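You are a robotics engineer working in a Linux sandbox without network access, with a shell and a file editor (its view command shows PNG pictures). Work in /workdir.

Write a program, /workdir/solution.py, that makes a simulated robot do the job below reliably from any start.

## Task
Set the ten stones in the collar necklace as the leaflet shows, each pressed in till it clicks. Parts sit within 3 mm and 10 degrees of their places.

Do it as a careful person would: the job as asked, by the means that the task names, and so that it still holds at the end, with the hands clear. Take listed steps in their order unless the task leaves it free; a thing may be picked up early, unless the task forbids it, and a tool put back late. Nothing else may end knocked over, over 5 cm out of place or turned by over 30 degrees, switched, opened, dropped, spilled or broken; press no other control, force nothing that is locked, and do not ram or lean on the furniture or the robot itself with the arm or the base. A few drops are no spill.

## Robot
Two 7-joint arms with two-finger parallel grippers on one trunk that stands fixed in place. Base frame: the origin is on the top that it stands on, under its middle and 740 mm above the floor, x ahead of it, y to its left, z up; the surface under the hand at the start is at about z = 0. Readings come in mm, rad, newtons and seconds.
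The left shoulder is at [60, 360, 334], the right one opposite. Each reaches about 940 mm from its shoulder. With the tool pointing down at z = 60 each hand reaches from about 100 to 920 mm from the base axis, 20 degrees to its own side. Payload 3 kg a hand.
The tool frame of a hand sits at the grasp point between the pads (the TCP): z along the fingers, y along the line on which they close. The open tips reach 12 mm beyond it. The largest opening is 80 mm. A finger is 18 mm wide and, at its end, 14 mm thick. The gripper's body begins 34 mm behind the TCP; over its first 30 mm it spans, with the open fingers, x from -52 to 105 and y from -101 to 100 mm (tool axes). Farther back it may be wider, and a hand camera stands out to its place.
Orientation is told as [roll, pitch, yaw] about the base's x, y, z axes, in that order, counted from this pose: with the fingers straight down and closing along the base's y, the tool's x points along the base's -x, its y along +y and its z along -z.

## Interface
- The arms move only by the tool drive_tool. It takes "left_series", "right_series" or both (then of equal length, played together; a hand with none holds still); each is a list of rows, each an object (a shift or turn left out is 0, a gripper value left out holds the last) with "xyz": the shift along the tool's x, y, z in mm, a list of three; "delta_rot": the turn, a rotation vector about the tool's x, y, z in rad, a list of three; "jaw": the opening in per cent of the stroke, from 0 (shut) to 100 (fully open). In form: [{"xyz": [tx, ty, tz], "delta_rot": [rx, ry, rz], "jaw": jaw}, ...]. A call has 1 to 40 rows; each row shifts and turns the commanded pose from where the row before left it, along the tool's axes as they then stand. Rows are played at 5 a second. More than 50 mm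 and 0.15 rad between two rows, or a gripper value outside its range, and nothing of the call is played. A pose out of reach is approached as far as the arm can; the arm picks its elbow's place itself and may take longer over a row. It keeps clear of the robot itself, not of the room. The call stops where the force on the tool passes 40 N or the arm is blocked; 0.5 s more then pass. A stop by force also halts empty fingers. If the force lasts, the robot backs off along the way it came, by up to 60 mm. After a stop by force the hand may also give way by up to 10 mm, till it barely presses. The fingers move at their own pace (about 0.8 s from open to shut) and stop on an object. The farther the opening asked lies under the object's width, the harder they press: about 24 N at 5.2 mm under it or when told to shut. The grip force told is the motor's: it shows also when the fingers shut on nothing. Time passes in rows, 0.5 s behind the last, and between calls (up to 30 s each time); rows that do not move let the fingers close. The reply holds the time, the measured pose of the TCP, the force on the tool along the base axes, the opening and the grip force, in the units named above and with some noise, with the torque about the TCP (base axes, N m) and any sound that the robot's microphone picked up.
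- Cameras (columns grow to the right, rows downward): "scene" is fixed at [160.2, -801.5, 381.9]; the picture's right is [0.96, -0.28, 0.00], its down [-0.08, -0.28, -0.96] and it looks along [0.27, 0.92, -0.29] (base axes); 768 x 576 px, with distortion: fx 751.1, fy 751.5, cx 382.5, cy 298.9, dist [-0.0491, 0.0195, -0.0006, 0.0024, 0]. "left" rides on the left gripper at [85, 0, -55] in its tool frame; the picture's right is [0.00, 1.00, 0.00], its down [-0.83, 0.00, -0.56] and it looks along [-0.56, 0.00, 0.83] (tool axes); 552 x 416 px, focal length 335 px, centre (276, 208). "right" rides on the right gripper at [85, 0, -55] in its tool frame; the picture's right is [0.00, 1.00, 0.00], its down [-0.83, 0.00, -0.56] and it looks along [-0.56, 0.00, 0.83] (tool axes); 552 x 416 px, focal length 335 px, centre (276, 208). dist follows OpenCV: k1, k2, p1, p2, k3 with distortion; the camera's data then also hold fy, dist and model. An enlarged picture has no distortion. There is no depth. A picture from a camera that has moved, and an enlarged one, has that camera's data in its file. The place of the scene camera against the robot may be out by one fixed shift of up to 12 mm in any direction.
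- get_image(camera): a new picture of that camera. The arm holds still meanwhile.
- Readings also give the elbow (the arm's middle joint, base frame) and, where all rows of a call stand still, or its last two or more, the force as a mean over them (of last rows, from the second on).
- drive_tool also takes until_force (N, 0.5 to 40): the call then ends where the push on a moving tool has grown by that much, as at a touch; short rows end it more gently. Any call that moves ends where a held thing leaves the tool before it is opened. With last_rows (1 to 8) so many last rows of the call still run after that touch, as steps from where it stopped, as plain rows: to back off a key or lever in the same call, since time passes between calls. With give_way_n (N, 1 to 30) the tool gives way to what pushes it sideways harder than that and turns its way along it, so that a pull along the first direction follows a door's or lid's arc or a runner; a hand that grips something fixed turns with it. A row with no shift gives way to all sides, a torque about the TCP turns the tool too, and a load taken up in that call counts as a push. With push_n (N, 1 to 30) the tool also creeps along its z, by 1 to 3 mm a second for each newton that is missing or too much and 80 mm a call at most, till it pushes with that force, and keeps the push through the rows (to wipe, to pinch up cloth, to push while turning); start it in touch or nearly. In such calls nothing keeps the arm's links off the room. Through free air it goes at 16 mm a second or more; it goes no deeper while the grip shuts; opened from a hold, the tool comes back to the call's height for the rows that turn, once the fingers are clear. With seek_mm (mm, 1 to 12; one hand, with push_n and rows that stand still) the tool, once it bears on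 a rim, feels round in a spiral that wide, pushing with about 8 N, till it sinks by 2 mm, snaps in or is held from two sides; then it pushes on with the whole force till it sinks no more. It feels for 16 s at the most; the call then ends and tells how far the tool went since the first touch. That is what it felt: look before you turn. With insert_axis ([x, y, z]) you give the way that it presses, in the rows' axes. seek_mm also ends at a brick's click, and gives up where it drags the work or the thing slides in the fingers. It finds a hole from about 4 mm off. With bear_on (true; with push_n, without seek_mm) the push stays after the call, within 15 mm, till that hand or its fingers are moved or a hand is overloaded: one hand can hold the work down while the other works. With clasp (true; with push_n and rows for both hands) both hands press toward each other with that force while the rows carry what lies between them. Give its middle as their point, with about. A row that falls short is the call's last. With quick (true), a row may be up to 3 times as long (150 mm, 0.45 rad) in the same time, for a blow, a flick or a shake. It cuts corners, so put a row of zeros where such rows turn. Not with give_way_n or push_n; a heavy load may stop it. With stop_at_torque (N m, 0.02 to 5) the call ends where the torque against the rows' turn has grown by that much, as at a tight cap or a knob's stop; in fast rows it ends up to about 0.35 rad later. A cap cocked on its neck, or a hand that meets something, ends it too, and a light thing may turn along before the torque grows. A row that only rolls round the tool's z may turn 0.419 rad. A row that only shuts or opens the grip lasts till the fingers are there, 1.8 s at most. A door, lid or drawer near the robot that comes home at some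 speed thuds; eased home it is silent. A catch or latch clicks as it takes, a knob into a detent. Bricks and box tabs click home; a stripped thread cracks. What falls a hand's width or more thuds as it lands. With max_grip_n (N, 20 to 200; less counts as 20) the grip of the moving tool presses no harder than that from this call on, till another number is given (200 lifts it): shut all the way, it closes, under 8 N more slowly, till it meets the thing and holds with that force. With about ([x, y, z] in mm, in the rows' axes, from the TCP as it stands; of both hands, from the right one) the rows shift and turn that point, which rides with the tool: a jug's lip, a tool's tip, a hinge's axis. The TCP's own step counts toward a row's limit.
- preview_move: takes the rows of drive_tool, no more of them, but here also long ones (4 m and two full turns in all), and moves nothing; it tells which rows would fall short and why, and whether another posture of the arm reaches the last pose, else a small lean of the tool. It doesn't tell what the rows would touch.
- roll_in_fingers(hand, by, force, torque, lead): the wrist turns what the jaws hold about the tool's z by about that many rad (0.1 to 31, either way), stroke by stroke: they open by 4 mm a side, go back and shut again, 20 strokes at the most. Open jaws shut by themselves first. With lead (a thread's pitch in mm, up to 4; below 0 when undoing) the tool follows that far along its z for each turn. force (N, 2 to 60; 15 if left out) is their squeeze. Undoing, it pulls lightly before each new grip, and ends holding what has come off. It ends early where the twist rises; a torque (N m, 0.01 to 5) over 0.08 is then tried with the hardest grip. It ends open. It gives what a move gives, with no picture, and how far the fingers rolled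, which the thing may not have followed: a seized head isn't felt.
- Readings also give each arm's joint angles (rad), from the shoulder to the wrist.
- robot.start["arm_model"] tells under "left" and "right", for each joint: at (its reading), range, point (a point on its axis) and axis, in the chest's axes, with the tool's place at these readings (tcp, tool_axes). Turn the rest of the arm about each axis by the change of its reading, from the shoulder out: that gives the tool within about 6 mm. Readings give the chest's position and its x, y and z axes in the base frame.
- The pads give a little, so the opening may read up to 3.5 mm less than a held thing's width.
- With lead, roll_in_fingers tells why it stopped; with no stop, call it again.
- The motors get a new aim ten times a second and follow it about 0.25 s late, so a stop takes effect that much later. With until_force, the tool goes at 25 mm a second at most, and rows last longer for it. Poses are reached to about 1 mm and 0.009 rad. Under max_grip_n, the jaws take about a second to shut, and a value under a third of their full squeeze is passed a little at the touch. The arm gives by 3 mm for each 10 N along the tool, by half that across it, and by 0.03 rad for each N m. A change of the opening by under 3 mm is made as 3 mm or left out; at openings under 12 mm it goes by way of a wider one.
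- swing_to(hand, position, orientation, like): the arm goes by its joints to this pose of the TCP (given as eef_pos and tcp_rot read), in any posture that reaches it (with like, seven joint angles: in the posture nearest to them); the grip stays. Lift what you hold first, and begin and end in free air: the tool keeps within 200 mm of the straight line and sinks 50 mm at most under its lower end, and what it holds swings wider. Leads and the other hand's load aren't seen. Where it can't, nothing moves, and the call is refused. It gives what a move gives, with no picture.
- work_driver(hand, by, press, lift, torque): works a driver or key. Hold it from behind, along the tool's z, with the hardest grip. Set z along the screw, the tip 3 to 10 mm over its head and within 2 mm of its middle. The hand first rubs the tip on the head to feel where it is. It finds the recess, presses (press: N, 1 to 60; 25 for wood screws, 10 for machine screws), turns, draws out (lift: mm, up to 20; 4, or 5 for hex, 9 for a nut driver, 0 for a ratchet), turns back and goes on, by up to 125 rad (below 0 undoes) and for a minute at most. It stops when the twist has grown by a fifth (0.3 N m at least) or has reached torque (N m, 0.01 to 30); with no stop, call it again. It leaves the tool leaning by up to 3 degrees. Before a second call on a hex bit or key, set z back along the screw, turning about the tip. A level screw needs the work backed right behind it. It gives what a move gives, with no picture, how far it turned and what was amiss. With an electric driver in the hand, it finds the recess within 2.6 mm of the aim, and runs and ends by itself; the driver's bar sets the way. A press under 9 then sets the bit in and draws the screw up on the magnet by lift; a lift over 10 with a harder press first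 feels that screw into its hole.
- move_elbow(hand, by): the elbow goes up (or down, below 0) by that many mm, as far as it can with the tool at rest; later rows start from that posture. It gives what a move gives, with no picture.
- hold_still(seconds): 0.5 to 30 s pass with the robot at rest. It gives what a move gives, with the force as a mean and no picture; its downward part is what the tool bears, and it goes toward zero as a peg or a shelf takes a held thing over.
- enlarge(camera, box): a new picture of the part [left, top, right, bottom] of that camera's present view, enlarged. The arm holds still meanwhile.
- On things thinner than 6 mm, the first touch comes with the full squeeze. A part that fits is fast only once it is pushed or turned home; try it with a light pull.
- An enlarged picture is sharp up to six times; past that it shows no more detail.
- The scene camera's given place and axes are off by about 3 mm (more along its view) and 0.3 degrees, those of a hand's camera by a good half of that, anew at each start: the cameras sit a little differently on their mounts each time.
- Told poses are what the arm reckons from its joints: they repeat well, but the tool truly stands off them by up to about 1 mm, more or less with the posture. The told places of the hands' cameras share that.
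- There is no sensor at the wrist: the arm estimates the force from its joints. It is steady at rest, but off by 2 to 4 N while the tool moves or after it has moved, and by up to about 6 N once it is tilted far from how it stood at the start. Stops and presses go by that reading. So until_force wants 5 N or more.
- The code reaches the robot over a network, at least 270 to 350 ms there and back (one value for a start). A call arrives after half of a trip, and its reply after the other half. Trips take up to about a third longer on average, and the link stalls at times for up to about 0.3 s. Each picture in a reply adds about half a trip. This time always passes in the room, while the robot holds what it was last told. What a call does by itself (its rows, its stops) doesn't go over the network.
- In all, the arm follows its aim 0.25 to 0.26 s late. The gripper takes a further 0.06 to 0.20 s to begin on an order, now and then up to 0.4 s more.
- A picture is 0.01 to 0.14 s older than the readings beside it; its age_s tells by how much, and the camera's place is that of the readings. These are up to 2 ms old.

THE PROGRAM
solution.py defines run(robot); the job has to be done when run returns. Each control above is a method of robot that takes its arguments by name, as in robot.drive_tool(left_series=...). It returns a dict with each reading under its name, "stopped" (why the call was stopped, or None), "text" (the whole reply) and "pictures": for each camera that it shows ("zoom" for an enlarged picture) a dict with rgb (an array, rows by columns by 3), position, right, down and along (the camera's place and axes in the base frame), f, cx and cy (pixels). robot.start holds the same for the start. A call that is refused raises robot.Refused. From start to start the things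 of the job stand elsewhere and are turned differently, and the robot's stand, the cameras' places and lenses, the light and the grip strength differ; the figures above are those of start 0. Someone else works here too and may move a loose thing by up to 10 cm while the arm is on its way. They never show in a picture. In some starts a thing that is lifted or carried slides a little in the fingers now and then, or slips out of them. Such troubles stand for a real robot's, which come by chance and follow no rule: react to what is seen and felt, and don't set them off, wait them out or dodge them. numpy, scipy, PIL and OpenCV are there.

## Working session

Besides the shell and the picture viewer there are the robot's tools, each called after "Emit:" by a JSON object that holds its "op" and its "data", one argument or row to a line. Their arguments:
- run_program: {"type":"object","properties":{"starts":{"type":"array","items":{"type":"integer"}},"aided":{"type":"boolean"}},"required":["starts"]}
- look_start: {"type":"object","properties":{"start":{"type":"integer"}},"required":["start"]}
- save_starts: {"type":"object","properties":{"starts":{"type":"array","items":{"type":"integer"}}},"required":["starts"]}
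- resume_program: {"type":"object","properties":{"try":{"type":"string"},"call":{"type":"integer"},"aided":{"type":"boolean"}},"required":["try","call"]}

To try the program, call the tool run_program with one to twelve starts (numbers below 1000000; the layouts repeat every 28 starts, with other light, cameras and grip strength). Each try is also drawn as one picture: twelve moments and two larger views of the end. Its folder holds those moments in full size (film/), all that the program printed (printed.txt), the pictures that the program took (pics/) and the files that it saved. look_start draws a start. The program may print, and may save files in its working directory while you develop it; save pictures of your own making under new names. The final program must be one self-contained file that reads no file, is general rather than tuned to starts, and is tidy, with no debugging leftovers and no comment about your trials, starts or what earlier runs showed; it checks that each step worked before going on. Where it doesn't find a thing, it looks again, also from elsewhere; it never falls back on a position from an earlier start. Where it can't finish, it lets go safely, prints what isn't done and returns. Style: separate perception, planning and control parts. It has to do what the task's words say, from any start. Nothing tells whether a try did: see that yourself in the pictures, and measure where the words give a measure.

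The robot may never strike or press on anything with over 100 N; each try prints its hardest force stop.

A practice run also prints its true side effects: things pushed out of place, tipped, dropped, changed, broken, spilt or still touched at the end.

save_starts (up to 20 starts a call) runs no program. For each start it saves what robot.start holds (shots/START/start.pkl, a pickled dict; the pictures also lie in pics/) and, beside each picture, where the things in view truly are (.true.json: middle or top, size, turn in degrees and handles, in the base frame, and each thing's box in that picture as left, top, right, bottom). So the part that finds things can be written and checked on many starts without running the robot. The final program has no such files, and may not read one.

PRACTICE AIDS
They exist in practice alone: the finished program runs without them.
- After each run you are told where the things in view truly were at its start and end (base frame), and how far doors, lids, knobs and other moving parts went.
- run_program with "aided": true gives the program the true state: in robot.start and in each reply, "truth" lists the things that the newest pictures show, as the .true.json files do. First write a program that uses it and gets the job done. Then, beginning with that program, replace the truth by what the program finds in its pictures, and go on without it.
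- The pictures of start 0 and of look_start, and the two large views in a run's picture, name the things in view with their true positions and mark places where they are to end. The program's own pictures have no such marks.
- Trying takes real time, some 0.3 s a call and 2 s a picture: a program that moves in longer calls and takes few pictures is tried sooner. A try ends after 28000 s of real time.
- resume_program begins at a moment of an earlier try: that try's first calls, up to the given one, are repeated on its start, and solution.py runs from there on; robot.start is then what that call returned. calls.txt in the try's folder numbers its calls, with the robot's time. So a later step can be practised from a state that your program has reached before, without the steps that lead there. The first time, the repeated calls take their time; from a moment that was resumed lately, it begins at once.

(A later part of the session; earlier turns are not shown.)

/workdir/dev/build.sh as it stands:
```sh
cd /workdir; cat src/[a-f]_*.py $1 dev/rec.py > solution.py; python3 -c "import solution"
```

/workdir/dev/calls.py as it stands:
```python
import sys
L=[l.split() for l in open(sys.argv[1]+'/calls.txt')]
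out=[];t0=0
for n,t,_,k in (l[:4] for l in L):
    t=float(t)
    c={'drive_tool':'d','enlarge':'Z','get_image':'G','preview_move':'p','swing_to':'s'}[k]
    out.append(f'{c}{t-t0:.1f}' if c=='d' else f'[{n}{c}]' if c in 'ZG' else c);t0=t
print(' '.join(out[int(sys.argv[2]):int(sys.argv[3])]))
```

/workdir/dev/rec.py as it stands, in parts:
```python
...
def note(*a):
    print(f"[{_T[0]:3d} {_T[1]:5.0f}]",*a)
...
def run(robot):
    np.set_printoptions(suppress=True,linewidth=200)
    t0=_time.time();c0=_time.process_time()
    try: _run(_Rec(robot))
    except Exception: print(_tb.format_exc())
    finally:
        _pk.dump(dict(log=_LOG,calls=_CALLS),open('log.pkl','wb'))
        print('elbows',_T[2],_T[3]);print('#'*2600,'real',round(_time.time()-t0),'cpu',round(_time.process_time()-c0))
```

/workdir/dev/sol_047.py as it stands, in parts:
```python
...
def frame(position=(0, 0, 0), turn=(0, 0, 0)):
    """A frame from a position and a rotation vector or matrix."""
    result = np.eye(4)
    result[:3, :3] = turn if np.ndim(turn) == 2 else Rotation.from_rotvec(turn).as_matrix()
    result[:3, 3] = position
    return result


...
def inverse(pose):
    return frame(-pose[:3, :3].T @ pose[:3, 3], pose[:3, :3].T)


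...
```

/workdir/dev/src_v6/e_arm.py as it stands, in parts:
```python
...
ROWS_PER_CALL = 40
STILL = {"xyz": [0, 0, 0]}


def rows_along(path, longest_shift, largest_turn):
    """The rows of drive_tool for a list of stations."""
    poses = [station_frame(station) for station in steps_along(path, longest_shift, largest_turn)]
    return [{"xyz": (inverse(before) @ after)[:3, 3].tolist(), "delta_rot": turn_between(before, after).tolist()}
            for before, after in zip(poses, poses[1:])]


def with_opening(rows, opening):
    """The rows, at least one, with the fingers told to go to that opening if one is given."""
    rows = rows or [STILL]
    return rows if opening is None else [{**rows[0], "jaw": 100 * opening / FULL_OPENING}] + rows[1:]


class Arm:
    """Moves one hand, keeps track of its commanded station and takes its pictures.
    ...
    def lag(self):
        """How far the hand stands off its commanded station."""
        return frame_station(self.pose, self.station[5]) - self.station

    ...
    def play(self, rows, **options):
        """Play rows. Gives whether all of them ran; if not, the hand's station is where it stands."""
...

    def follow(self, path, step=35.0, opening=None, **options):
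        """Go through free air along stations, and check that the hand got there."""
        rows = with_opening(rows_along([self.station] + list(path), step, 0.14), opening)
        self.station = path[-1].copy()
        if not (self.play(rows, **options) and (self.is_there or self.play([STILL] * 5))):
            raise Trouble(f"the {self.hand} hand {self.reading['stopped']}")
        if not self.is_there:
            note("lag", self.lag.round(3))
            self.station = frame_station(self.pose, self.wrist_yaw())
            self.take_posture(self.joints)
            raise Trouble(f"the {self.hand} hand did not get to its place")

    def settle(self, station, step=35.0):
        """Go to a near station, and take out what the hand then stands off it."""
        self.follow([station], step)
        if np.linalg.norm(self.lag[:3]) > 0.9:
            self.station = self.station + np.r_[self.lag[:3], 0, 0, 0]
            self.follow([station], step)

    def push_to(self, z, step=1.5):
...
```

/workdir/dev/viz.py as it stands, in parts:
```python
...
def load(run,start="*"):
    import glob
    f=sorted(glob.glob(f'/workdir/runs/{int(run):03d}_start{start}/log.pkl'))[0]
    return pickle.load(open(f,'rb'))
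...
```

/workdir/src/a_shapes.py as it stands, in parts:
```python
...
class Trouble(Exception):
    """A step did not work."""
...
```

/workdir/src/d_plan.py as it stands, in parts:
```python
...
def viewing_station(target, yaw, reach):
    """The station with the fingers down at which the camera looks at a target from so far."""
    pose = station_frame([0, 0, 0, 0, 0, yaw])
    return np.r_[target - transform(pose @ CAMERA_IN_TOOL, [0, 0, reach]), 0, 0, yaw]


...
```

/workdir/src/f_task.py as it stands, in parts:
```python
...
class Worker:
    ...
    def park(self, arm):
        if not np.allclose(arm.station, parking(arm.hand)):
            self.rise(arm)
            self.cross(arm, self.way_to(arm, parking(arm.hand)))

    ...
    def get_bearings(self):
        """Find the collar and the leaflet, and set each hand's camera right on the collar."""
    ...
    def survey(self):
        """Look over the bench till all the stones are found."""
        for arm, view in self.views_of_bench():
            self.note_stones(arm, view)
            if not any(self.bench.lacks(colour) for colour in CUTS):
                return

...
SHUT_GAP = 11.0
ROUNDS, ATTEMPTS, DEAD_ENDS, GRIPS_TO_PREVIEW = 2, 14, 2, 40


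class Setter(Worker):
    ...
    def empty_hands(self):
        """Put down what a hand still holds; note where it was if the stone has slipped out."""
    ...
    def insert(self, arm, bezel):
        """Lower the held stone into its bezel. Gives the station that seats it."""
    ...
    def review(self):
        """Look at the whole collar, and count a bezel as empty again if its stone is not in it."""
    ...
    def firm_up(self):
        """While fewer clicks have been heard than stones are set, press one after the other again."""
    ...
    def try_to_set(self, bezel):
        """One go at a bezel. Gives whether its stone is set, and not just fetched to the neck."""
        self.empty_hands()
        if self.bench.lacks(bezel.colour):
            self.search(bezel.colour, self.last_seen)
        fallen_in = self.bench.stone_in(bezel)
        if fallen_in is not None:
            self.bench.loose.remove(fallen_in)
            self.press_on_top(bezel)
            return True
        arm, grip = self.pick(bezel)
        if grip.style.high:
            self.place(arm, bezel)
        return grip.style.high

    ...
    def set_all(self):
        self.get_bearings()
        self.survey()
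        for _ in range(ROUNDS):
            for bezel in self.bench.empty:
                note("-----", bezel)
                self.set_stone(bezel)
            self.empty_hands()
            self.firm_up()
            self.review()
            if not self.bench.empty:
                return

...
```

```bash
cd /workdir; cat > solution.py <<'EOF'
def run(robot):
    print("\n".join(l for l in robot.start.get('text','').splitlines() if not any(k in l for k in ('chest','torque','finger','allow','left_')))[:1200])
EOF
python3 dev/calls.py runs/055_start50022 495 530; tail -n 16 runs/055_start50022/calls.txt | tr '\n' ';'; echo; python3 - <<'EOF'
import sys; sys.path.insert(0,'/workdir/dev')
import numpy as np, sol_047 as S
print(S.viewing_station(np.array([345+4-75,60,27.]),0,230))
for r in ['054_start50010','055_start50025']:
    L=[l.split() for l in open(f'/workdir/runs/{r}/calls.txt')]
    for i in range(3,len(L)-1):
        k=[l[3] for l in L[i-2:i+2]]
        if k[:3]==['drive_tool','drive_tool','swing_to'] and float(L[i][1])-float(L[i-1][1])<1.35: print(r,L[i][0],[round(float(L[j][1])-float(L[j-1][1]),1) for j in range(i-3,i+2)],[l[3][0] for l in L[i-4:i+3]])
EOF
```

```text
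d2.4 d1.5 [498Z] p d2.0 s s d2.6 d2.1 s s d1.1 p d5.0 d1.9 s s s p d1.8 s s d2.4 d1.9 s s d1.4
507 641.8 s drive_tool;508 642.1 s preview_move;509 647.1 s drive_tool;510 649.0 s drive_tool;511 650.2 s swing_to;512 651.7 s swing_to;513 653.6 s swing_to;514 654.0 s preview_move;515 655.8 s drive_tool;516 657.1 s swing_to;517 658.4 s swing_to;518 660.8 s drive_tool;519 662.7 s drive_tool;520 664.1 s swing_to;521 665.5 s swing_to;522 666.9 s drive_tool;
[229.72532649  60.         162.23159251   0.           0.
   0.        ]
054_start50010 148 [1.9, 6.5, 1.8, 1.1, 0.3] ['p', 'd', 'd', 'd', 's', 'p', 'p']
055_start50025 318 [0.4, 5.1, 1.9, 1.1, 1.4] ['d', 'p', 'd', 'd', 's', 's', 's']
```

Emit:
{"op": "resume_program", "data": {
  "try": "055_start50022",
  "call": 510
}}

```text
start 50022: the program ran to its end; ended at 649 s after 0 calls; force stops 0; side effects: none; picture: runs/057_start50022/film.png
truly, at the start (base frame, mm): oval stone middle [291.0, -114.0, 8.0], turned -6.0 degrees; pear stone middle [120.0, 44.0, 8.0], turned -54.0 degrees; square stone middle [358.0, 378.0, 8.0], turned -9.0 degrees; round stone middle [265.0, -171.0, 8.0], turned 51.0 degrees; round stone middle [330.0, 232.0, 8.0], turned 170.0 degrees; round stone middle [301.0, -224.0, 8.0], turned -153.0 degrees; square stone middle [204.0, -118.0, 8.0], turned 129.0 degrees; round stone middle [178.0, 298.0, 8.0], turned -43.0 degrees; round stone middle [368.0, -190.0, 8.0], turned 92.0 degrees; round stone middle [221.0, 230.0, 8.0], turned -46.0 degrees; leaflet middle [589.0, 6.0, 133.0], turned -95.0 degrees; sealed paste carton middle [640.0, 460.0, 45.0], turned -86.0 degrees
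truly, at the end (base frame, mm): oval stone middle [257.0, 60.0, 31.0], turned -90.0 degrees; pear stone middle [211.0, 60.0, 31.0], turned -90.0 degrees; square stone middle [265.0, 23.0, 31.0], turned -91.0 degrees; round stone middle [287.0, -6.0, 31.0], turned 150.0 degrees; round stone middle [318.0, 144.0, 31.0], turned -151.0 degrees; round stone middle [227.0, 24.0, 31.0], turned -120.0 degrees; square stone middle [265.0, 97.0, 31.0], turned -90.0 degrees; round stone middle [287.0, 127.0, 31.0], turned -30.0 degrees; round stone middle [318.0, -24.0, 31.0], turned 59.0 degrees; round stone middle [227.0, 96.0, 31.0], turned -120.0 degrees; leaflet middle [589.0, 6.0, 133.0], turned -95.0 degrees; sealed paste carton middle [640.0, 460.0, 45.0], turned -86.0 degrees
t: 649.0
right_eef_pos: [220.9, 57.7, 161.5]
right_tcp_rot: [0.0, 0.004, 0.003]
right_ft_force: [1.0, -1.6, -0.7]
right_mean force: [1.08, -1.53, -0.89]
right_joint angles: [0.627, 0.01, 0.576, 2.569, -0.005, 0.565, 1.203]
right_elbow: [92.0, -281.0, 648.9]
```

Emit:
{"op": "resume_program", "data": {
  "try": "055_start50022",
  "call": 509
}}

```text
start 50022: the program ran to its end; ended at 647 s after 0 calls; force stops 0; side effects: none; picture: runs/058_start50022/film.png
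truly, at the start (base frame, mm): oval stone middle [291.0, -114.0, 8.0], turned -6.0 degrees; pear stone middle [120.0, 44.0, 8.0], turned -54.0 degrees; square stone middle [358.0, 378.0, 8.0], turned -9.0 degrees; round stone middle [265.0, -171.0, 8.0], turned 51.0 degrees; round stone middle [330.0, 232.0, 8.0], turned 170.0 degrees; round stone middle [301.0, -224.0, 8.0], turned -153.0 degrees; square stone middle [204.0, -118.0, 8.0], turned 129.0 degrees; round stone middle [178.0, 298.0, 8.0], turned -43.0 degrees; round stone middle [368.0, -190.0, 8.0], turned 92.0 degrees; round stone middle [221.0, 230.0, 8.0], turned -46.0 degrees; leaflet middle [589.0, 6.0, 133.0], turned -95.0 degrees; sealed paste carton middle [640.0, 460.0, 45.0], turned -86.0 degrees
truly, at the end (base frame, mm): oval stone middle [257.0, 60.0, 31.0], turned -90.0 degrees; pear stone middle [211.0, 60.0, 31.0], turned -90.0 degrees; square stone middle [265.0, 23.0, 31.0], turned -91.0 degrees; round stone middle [287.0, -6.0, 31.0], turned 150.0 degrees; round stone middle [318.0, 144.0, 31.0], turned -151.0 degrees; round stone middle [227.0, 24.0, 31.0], turned -120.0 degrees; square stone middle [265.0, 97.0, 31.0], turned -90.0 degrees; round stone middle [287.0, 127.0, 31.0], turned -30.0 degrees; round stone middle [318.0, -24.0, 31.0], turned 59.0 degrees; round stone middle [227.0, 96.0, 31.0], turned -120.0 degrees; leaflet middle [589.0, 6.0, 133.0], turned -95.0 degrees; sealed paste carton middle [640.0, 460.0, 45.0], turned -86.0 degrees
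t: 647.1
right_eef_pos: [220.8, 57.6, 161.4]
right_tcp_rot: [0.0, 0.004, 0.002]
right_ft_force: [1.2, -1.5, -0.8]
right_joint angles: [0.627, 0.01, 0.576, 2.569, -0.005, 0.564, 1.203]
right_elbow: [92.0, -281.0, 648.9]
```

```bash
cd /workdir; ls runs/055_start50023/pics | head -8; python3 - <<'EOF'
import json,glob,numpy as np,sys,os
sys.path.insert(0,'/workdir/dev')
import sol_047 as S
f=sorted(glob.glob('/workdir/runs/055_start50023/pics/*zoom*.json'))[0]; print(json.load(open(f)))
Z=[]
for r in sorted(glob.glob('/workdir/runs/0[45][4-9]_start*')):
    if int(os.path.basename(r)[:3]) not in (47,48,49,54,55,56): continue
    zs=[]
    for f in sorted(glob.glob(r+'/pics/*zoom*.json')):
        j=json.load(open(f)); j=j.get('camera',j) if isinstance(j.get('camera'),dict) else j
        R=np.column_stack([j['right'],j['down'],j['along']]); T=S.frame(j['position'],R)@S.inverse(S.CAMERA_IN_TOOL)
        if T[2,2]<-0.995 and 12<T[2,3]<25: zs.append(T[2,3])
    Z+=zs
    t=open(r+'/printed.txt').read()
    if 'cannot be set' in t or 'shifted' in t: print(r[-14:],np.round(zs,1),[l for l in t.splitlines() if 'cannot' in l or 'shifted' in l])
Z=np.array(Z);print(len(Z),np.percentile(Z,[0,1,5,25,50,75,95,99,100]).round(1))
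EOF
```

```text
000_left.json
000_left.png
000_right.json
000_right.png
000_scene.json
000_scene.png
005_left.json
005_left.png
{'position': [184.8, -1.5, 179.9], 'right': [-0.5669, 0.8238, -0.004], 'down': [0.6805, 0.471, 0.5611], 'along': [0.4642, 0.3154, -0.8277], 'f': 865.0, 'cx': 172.8, 'cy': 335.7, 'age_s': 0.022}
s/047_start850 [20.1 19.3 19.4 19.3 19.5 18.9 18.7 18.9 19.4 19. ] ['left green stone: the stone cannot be set as it sits in the fingers']
s/048_start854 [19.4 19.3 19.6 19.2 19.5 19.7 19.2 18.9 18.5] ['left pink stone: the stone cannot be set as it sits in the fingers']
s/049_start865 [19.4 19.4 19.  19.4 18.5 17.9 19.2 18.8 19.2 18.5] ['left green stone: the stone has shifted in the fingers']
054_start50016 [18.6 18.6 19.2 19.  19.2 19.5 19.6 19.2 18.4 19. ] ['right green stone: the stone cannot be set as it sits in the fingers']
055_start50023 [17.5 19.1 18.6 19.3 19.6 19.2 19.2 19.1 18.5] ['left green stone: the stone cannot be set as it sits in the fingers']
056_start50028 [20.  19.2 19.1 19.8 17.7 18.9 19.2 18.9 18.9 19.6] ['left green stone: the stone cannot be set as it sits in the fingers']
539 [13.8 17.5 18.2 18.8 19.1 19.4 20.  20.3 20.5]
```

```bash
cd /workdir; cp -r src dev/src_v7; python3 - <<'EOF'
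def rep(a,b):
    global s
    assert s.count(a)==1,a
    s=s.replace(a,b)
p='src/e_arm.py'; s=open(p).read()
rep('''    def follow(self, path, step=35.0, opening=None, **options):
        """Go through free air along stations, and check that the hand got there."""
        rows = with_opening(rows_along([self.station] + list(path), step, 0.14), opening)
        self.station = path[-1].copy()
        if not (self.play(rows, **options) and (self.is_there or self.play([STILL] * 5))):
            raise Trouble(f"the {self.hand} hand {self.reading['stopped']}")
        if not self.is_there:
''','''    def play_through(self, rows, **options):
        if not self.play(rows, **options):
            raise Trouble(f"the {self.hand} hand {self.reading['stopped']}")

    def make_up_lag(self, **options):
        """Shift the hand by what it stands off its station."""
        note("make up", self.lag.round(3)) if not self.is_there else None
        self.play_through(rows_along([self.station + np.r_[self.lag[:3], 0, 0, 0], self.station], 5, 0.14), **options)

    def follow(self, path, step=35.0, opening=None, **options):
        """Go through free air along stations, and check that the hand got there."""
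        rows = with_opening(rows_along([self.station] + list(path), step, 0.14), opening)
        self.station = path[-1].copy()
        self.play_through(rows, **options)
        if not self.is_there:
            self.play_through([STILL] * 5)
        if not self.is_there and np.linalg.norm(self.lag[:3]) < LARGEST_DRIFT:
            self.make_up_lag(**options)
        if not self.is_there:
''')
rep('''        """Go to a near station, and take out what the hand then stands off it."""
        self.follow([station], step)
        if np.linalg.norm(self.lag[:3]) > 0.9:
            self.station = self.station + np.r_[self.lag[:3], 0, 0, 0]
            self.follow([station], step)
''','''        """Go to a near station, to within a millimetre."""
        self.follow([station], step)
        if np.linalg.norm(self.lag[:3]) > 0.9:
            self.make_up_lag()
''')
rep('''STILL = {"xyz": [0, 0, 0]}
''','''STILL = {"xyz": [0, 0, 0]}
# Rows go along the tool's own axes, so a slight turn of it lets a long move end off its goal.
LARGEST_DRIFT = 8.0
''')
open(p,'w').write(s)

p='src/f_task.py'; s=open(p).read()
rep('''        self.get_bearings()
        self.survey()
''','''        persist(self.get_bearings)
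        persist(self.survey)
''')
rep('''            self.empty_hands()
            self.firm_up()
            self.review()
''','''            persist(self.empty_hands)
            self.firm_up()
            persist(self.review)
''')
rep('''ROUNDS, ATTEMPTS, DEAD_ENDS, GRIPS_TO_PREVIEW = 2, 14, 2, 40

''','''ROUNDS, ATTEMPTS, REPEATS, DEAD_ENDS, GRIPS_TO_PREVIEW = 2, 14, 2, 2, 40


def persist(step):
    """Do a step; begin it anew if it meets trouble, till it has had its repeats."""
    for _ in range(REPEATS):
        try:
            return step()
        except Trouble as trouble:
            print(f"A step is begun anew: {trouble}")
    return step()

''')
rep('''        try:
            self.empty_hands()
            self.park(arm)
        except Trouble:
''','''        try:
            self.empty_hands()
            persist(lambda: self.park(arm))
        except Trouble:
''')
open(p,'w').write(s)
EOF
cat > dev/x9.py <<'EOF'

# inject: a 5 mm drift into some long moves, and one failure each in the steps outside the stone loop
_follow=Arm.follow; _n=[0]
def _f(self,path,step=35.0,opening=None,**o):
    _n[0]+=1
    if np.linalg.norm(path[-1][:3]-self.station[:3])>200 and path[-1][2]>44 and _n[0]%7==0:
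        self.station=self.station+[3.5,-3,-1,0,0,0]
    return _follow(self,path,step,opening,**o)
Arm.follow=_f
_seen={}
def _once(name,k):
    fn=getattr(Setter,name)
    def g(self,*a):
        r=fn(self,*a)
        _seen[name]=_seen.get(name,0)+1
        if _seen[name]==k: raise Trouble('injected after '+name)
        return r
    setattr(Setter,name,g)
_once('calibrate',2);_once('note_stones',1);_once('shows_seated',12)
EOF
sh dev/build.sh dev/x9.py
```

```text
(no output)
```

Emit:
{"op": "run_program", "data": {
  "starts": [50022,860],
  "aided": true
}}

```text
start 50022: the program ran to its end; ended at 0 s after 0 calls; force stops 0; side effects: none; picture: runs/059_start50022/film.png
truly, at the start (base frame, mm): oval stone middle [291.0, -114.0, 8.0], turned -6.0 degrees; pear stone middle [120.0, 44.0, 8.0], turned -54.0 degrees; square stone middle [358.0, 378.0, 8.0], turned -9.0 degrees; round stone middle [265.0, -171.0, 8.0], turned 51.0 degrees; round stone middle [330.0, 232.0, 8.0], turned 170.0 degrees; round stone middle [301.0, -224.0, 8.0], turned -153.0 degrees; square stone middle [204.0, -118.0, 8.0], turned 129.0 degrees; round stone middle [178.0, 298.0, 8.0], turned -43.0 degrees; round stone middle [368.0, -190.0, 8.0], turned 92.0 degrees; round stone middle [221.0, 230.0, 8.0], turned -46.0 degrees; leaflet middle [589.0, 6.0, 133.0], turned -95.0 degrees; sealed paste carton middle [640.0, 460.0, 45.0], turned -86.0 degrees
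truly, at the end (base frame, mm): oval stone middle [291.0, -114.0, 8.0], turned -6.0 degrees; pear stone middle [120.0, 44.0, 8.0], turned -54.0 degrees; square stone middle [358.0, 378.0, 8.0], turned -9.0 degrees; round stone middle [265.0, -171.0, 8.0], turned 51.0 degrees; round stone middle [330.0, 232.0, 8.0], turned 170.0 degrees; round stone middle [301.0, -224.0, 8.0], turned -153.0 degrees; square stone middle [204.0, -118.0, 8.0], turned 129.0 degrees; round stone middle [178.0, 298.0, 8.0], turned -43.0 degrees; round stone middle [368.0, -190.0, 8.0], turned 92.0 degrees; round stone middle [221.0, 230.0, 8.0], turned -46.0 degrees; leaflet middle [589.0, 6.0, 133.0], turned -95.0 degrees; sealed paste carton middle [640.0, 460.0, 45.0], turned -86.0 degrees
###############################################################################################################################################################################################################################################################################################################################################################################################################################################################################################################################################################################################################################################################################################################################################################################################################################################################################################################################################################################################################################################################################################################################################################################################################################################################################################################################################################################################################################################################################################################################################################################################################################################################################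####################################################################################################################################################################################################################################################################################################################################################################################################################################################################################################################################################################################################################################################################################################################################################################################################################################################################################################### real 0 cpu 0

start 860: the program ran to its end; ended at 0 s after 0 calls; force stops 0; side effects: none; picture: runs/059_start860/film.png
truly, at the start (base frame, mm): oval stone middle [319.0, -182.0, 8.0], turned -49.0 degrees; pear stone middle [396.0, 158.0, 8.0], turned -172.0 degrees; square stone middle [272.0, 191.0, 8.0], turned -157.0 degrees; round stone middle [187.0, -11.0, 8.0], turned -8.0 degrees; round stone middle [301.0, 302.0, 8.0], turned -78.0 degrees; round stone middle [517.0, -105.0, 8.0], turned 130.0 degrees; square stone middle [408.0, -334.0, 8.0], turned 174.0 degrees; round stone middle [278.0, 136.0, 8.0], turned 43.0 degrees; round stone middle [304.0, -302.0, 8.0], turned 74.0 degrees; round stone middle [519.0, 125.0, 8.0], turned 77.0 degrees; leaflet middle [659.0, -95.0, 133.0], turned -92.0 degrees; sealed paste carton middle [690.0, 360.0, 45.0], turned -86.0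 degrees
truly, at the end (base frame, mm): oval stone middle [319.0, -182.0, 8.0], turned -49.0 degrees; pear stone middle [396.0, 158.0, 8.0], turned -172.0 degrees; square stone middle [272.0, 191.0, 8.0], turned -157.0 degrees; round stone middle [187.0, -11.0, 8.0], turned -8.0 degrees; round stone middle [301.0, 302.0, 8.0], turned -78.0 degrees; round stone middle [517.0, -105.0, 8.0], turned 130.0 degrees; square stone middle [408.0, -334.0, 8.0], turned 174.0 degrees; round stone middle [278.0, 136.0, 8.0], turned 43.0 degrees; round stone middle [304.0, -302.0, 8.0], turned 74.0 degrees; round stone middle [519.0, 125.0, 8.0], turned 77.0 degrees; leaflet middle [659.0, -95.0, 133.0], turned -92.0 degrees; sealed paste carton middle [690.0, 360.0, 45.0], turned -86.0 degrees
###################################################################################################################################################################################################################################################################################################################################################################################################################################################################################################################################################################################################################################################################################################################################################################################################################################################################################################################################################################################################################################################################################################################################################################################################################################################################################################################################################################################################################################################################################################################################################################################################################################################################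################################################################################################################################################################################################################################################################################################################################################################################################################################################################################################################################################################################################################################################################################################################################################################################################################################################################################################################### real 0 cpu 0
```

```bash
cd /workdir; grep -v '####' runs/059_start860/printed.txt | tail -12
```

```text
    persist(self.get_bearings)
    ~~~~~~~^^^^^^^^^^^^^^^^^^^
  File "solution.py", line 1755, in persist
    return step()
  File "solution.py", line 1628, in get_bearings
    arm.follow([at_least(arm.station, HIGH_LEVEL), parking(arm.hand)], opening=FULL_OPENING)
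    ~~~~~~~~~~^^^^^^^^^^^^^^^^^^^^^^^^^^^^^^^^^^^^^^^^^^^^^^^^^^^^^^^^^^^^^^^^^^^^^^^^^^^^^^
  File "solution.py", line 2081, in _f
    _n[0]+=1
TypeError: can only concatenate str (not "int") to str

elbows 0 0
```

```bash
cd /workdir; sed -i 's/_n\[0\]/_cnt[0]/g; s/_n=\[0\]/_cnt=[0]/' dev/x9.py; sed -i "s/'#'\*2600/'#'*3/" dev/rec.py; cat >> dev/x9.py <<'EOF'
_print=print
def print(*a):
    t=' '.join(map(str,a))
    if not t.startswith('[') or any(k in t for k in ('make up','lag','stopped')): _print(t[:150])
EOF
sh dev/build.sh dev/x9.py
```

```text
(no output)
```

Emit:
{"op": "run_program", "data": {
  "starts": [50022,860],
  "aided": true
}}

```text
start 50022: the program ran to its end; ended at 703 s after 559 calls; force stops 0; side effects: none; picture: runs/060_start50022/film.png
truly, at the start (base frame, mm): oval stone middle [291.0, -114.0, 8.0], turned -6.0 degrees; pear stone middle [120.0, 44.0, 8.0], turned -54.0 degrees; square stone middle [358.0, 378.0, 8.0], turned -9.0 degrees; round stone middle [265.0, -171.0, 8.0], turned 51.0 degrees; round stone middle [330.0, 232.0, 8.0], turned 170.0 degrees; round stone middle [301.0, -224.0, 8.0], turned -153.0 degrees; square stone middle [204.0, -118.0, 8.0], turned 129.0 degrees; round stone middle [178.0, 298.0, 8.0], turned -43.0 degrees; round stone middle [368.0, -190.0, 8.0], turned 92.0 degrees; round stone middle [221.0, 230.0, 8.0], turned -46.0 degrees; leaflet middle [589.0, 6.0, 133.0], turned -95.0 degrees; sealed paste carton middle [640.0, 460.0, 45.0], turned -86.0 degrees
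truly, at the end (base frame, mm): oval stone middle [257.0, 60.0, 31.0], turned -90.0 degrees; pear stone middle [211.0, 60.0, 31.0], turned -90.0 degrees; square stone middle [265.0, 23.0, 31.0], turned 0.0 degrees; round stone middle [287.0, -6.0, 31.0], turned 120.0 degrees; round stone middle [318.0, 144.0, 31.0], turned 180.0 degrees; round stone middle [227.0, 24.0, 31.0], turned -90.0 degrees; square stone middle [265.0, 97.0, 31.0], turned -90.0 degrees; round stone middle [287.0, 127.0, 31.0], turned -30.0 degrees; round stone middle [318.0, -24.0, 31.0], turned 60.0 degrees; round stone middle [227.0, 96.0, 31.0], turned -120.0 degrees; sealed paste carton middle [640.0, 460.0, 45.0], turned -86.0 degrees
[ 10    26] make up [-3.814  3.505  1.052  0.002  0.001 -0.001]
A step is begun anew: injected after calibrate
[ 65    90] make up [-4.3    2.5    0.5    0.    -0.003  0.   ]
A step is begun anew: injected after note_stones
[149   202] make up [-3.4    2.7    0.9    0.004 -0.003 -0.005]
[182   255] make up [-3.834  2.697  0.6    0.     0.002  0.   ]
right green stone: the stone cannot be set as it sits in the fingers
[345   511] make up [-3.647  2.721  1.308  0.004  0.001 -0.003]
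[417   631] make up [-3.43   1.977  1.3   -0.     0.002  0.003]
A step is begun anew: injected after shows_seated
All ten stones are set.
elbows 419.9 -418.2
### real 659 cpu 16

start 860: the program ran to its end; ended at 629 s after 512 calls; force stops 0; side effects: none; picture: runs/060_start860/film.png
truly, at the start (base frame, mm): oval stone middle [319.0, -182.0, 8.0], turned -49.0 degrees; pear stone middle [396.0, 158.0, 8.0], turned -172.0 degrees; square stone middle [272.0, 191.0, 8.0], turned -157.0 degrees; round stone middle [187.0, -11.0, 8.0], turned -8.0 degrees; round stone middle [301.0, 302.0, 8.0], turned -78.0 degrees; round stone middle [517.0, -105.0, 8.0], turned 130.0 degrees; square stone middle [408.0, -334.0, 8.0], turned 174.0 degrees; round stone middle [278.0, 136.0, 8.0], turned 43.0 degrees; round stone middle [304.0, -302.0, 8.0], turned 74.0 degrees; round stone middle [519.0, 125.0, 8.0], turned 77.0 degrees; leaflet middle [659.0, -95.0, 133.0], turned -92.0 degrees; sealed paste carton middle [690.0, 360.0, 45.0], turned -86.0 degrees
truly, at the end (base frame, mm): oval stone middle [307.0, -40.0, 31.0], turned -89.0 degrees; pear stone middle [262.0, -40.0, 31.0], turned -90.0 degrees; square stone middle [315.0, -3.0, 31.0], turned -180.0 degrees; round stone middle [337.0, -106.0, 31.0], turned 60.0 degrees; round stone middle [368.0, 44.0, 31.0], turned -151.0 degrees; round stone middle [277.0, -4.0, 31.0], turned 150.0 degrees; square stone middle [315.0, -77.0, 31.0], turned -89.0 degrees; round stone middle [337.0, 27.0, 31.0], turned 120.0 degrees; round stone middle [368.0, -124.0, 31.0], turned 150.0 degrees; round stone middle [277.0, -76.0, 31.0], turned 59.0 degrees; sealed paste carton middle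 [690.0, 360.0, 45.0], turned -86.0 degrees; leaflet middle [659.0, -95.0, 133.0], turned -92.0 degrees
[ 13    30] make up [-2.914  2.505  0.152 -0.004  0.002  0.   ]
A step is begun anew: injected after calibrate
[ 79   121] make up [-2.514  3.005  0.552  0.001 -0.004  0.002]
[133   186] make up [-3.6    2.7    1.1   -0.002 -0.001 -0.002]
A step is begun anew: injected after note_stones
[159   216] make up [-4.     3.     1.1    0.    -0.005  0.   ]
[244   349] make up [-3.256  3.227  1.3   -0.002  0.003 -0.001]
[296   431] make up [-3.459  3.049  0.9    0.003  0.002 -0.   ]
left blue stone: the stone is no longer where it was
A step is begun anew: injected after shows_seated
All ten stones are set.
elbows 409.1 -446.0
### real 568 cpu 16
```

```bash
cd /workdir && cat dev/final.sh && sh dev/final.sh && python3 dev/lint.py && awk 'length>120' solution.py; grep -n "note(" solution.py; wc -l solution.py; ls runs | tail -5; diff dev/sol_047.py solution.py
```

```text
cd /workdir; cat src/[a-f]_*.py | grep -v '^ *note(' > solution.py; python3 -c "import solution"
unused def run
undefined set()
False ['            print(f"A step is begun anew: {trouble}")', '            print(f"{bezel}: not fast yet")', '                print(f"{bezel}: may be loose")', '                    print(f"{bezel}: {trouble}")', '                print(f"{bezel}: {trouble}")', '                print(f"{bezel}: {trouble}")', '        print(f"The job is broken off: {trouble}")', '            print(f"The {arm.hand} hand is not withdrawn: {trouble}")', '    print(setter.report())']
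2056 solution.py
058_start50022
059_start50022
059_start860
060_start50022
060_start860
1347a1348,1349
> # Rows go along the tool's own axes, so a slight turn of it lets a long move end off its goal.
> LARGEST_DRIFT = 8.0
1449a1452,1459
>     def play_through(self, rows, **options):
>         if not self.play(rows, **options):
>             raise Trouble(f"the {self.hand} hand {self.reading['stopped']}")
> 
>     def make_up_lag(self, **options):
>         """Shift the hand by what it stands off its station."""
>         self.play_through(rows_along([self.station + np.r_[self.lag[:3], 0, 0, 0], self.station], 5, 0.14), **options)
> 
1454,1455c1464,1468
<         if not (self.play(rows, **options) and (self.is_there or self.play([STILL] * 5))):
<             raise Trouble(f"the {self.hand} hand {self.reading['stopped']}")
---
>         self.play_through(rows, **options)
>         if not self.is_there:
>             self.play_through([STILL] * 5)
>         if not self.is_there and np.linalg.norm(self.lag[:3]) < LARGEST_DRIFT:
>             self.make_up_lag(**options)
1462c1475
<         """Go to a near station, and take out what the hand then stands off it."""
---
>         """Go to a near station, to within a millimetre."""
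1465,1466c1478
<             self.station = self.station + np.r_[self.lag[:3], 0, 0, 0]
<             self.follow([station], step)
---
>             self.make_up_lag()
1722c1734,1744
< ROUNDS, ATTEMPTS, DEAD_ENDS, GRIPS_TO_PREVIEW = 2, 14, 2, 40
---
> ROUNDS, ATTEMPTS, REPEATS, DEAD_ENDS, GRIPS_TO_PREVIEW = 2, 14, 2, 2, 40
> 
> 
> def persist(step):
>     """Do a step; begin it anew if it meets trouble, till it has had its repeats."""
>     for _ in range(REPEATS):
>         try:
>             return step()
>         except Trouble as trouble:
>             print(f"A step is begun anew: {trouble}")
>     return step()
1992,1993c2014,2015
<         self.get_bearings()
<         self.survey()
---
>         persist(self.get_bearings)
>         persist(self.survey)
1997c2019
<             self.empty_hands()
---
>             persist(self.empty_hands)
1999c2021
<             self.review()
---
>             persist(self.review)
2007c2029
<             self.park(arm)
---
>             persist(lambda: self.park(arm))
```

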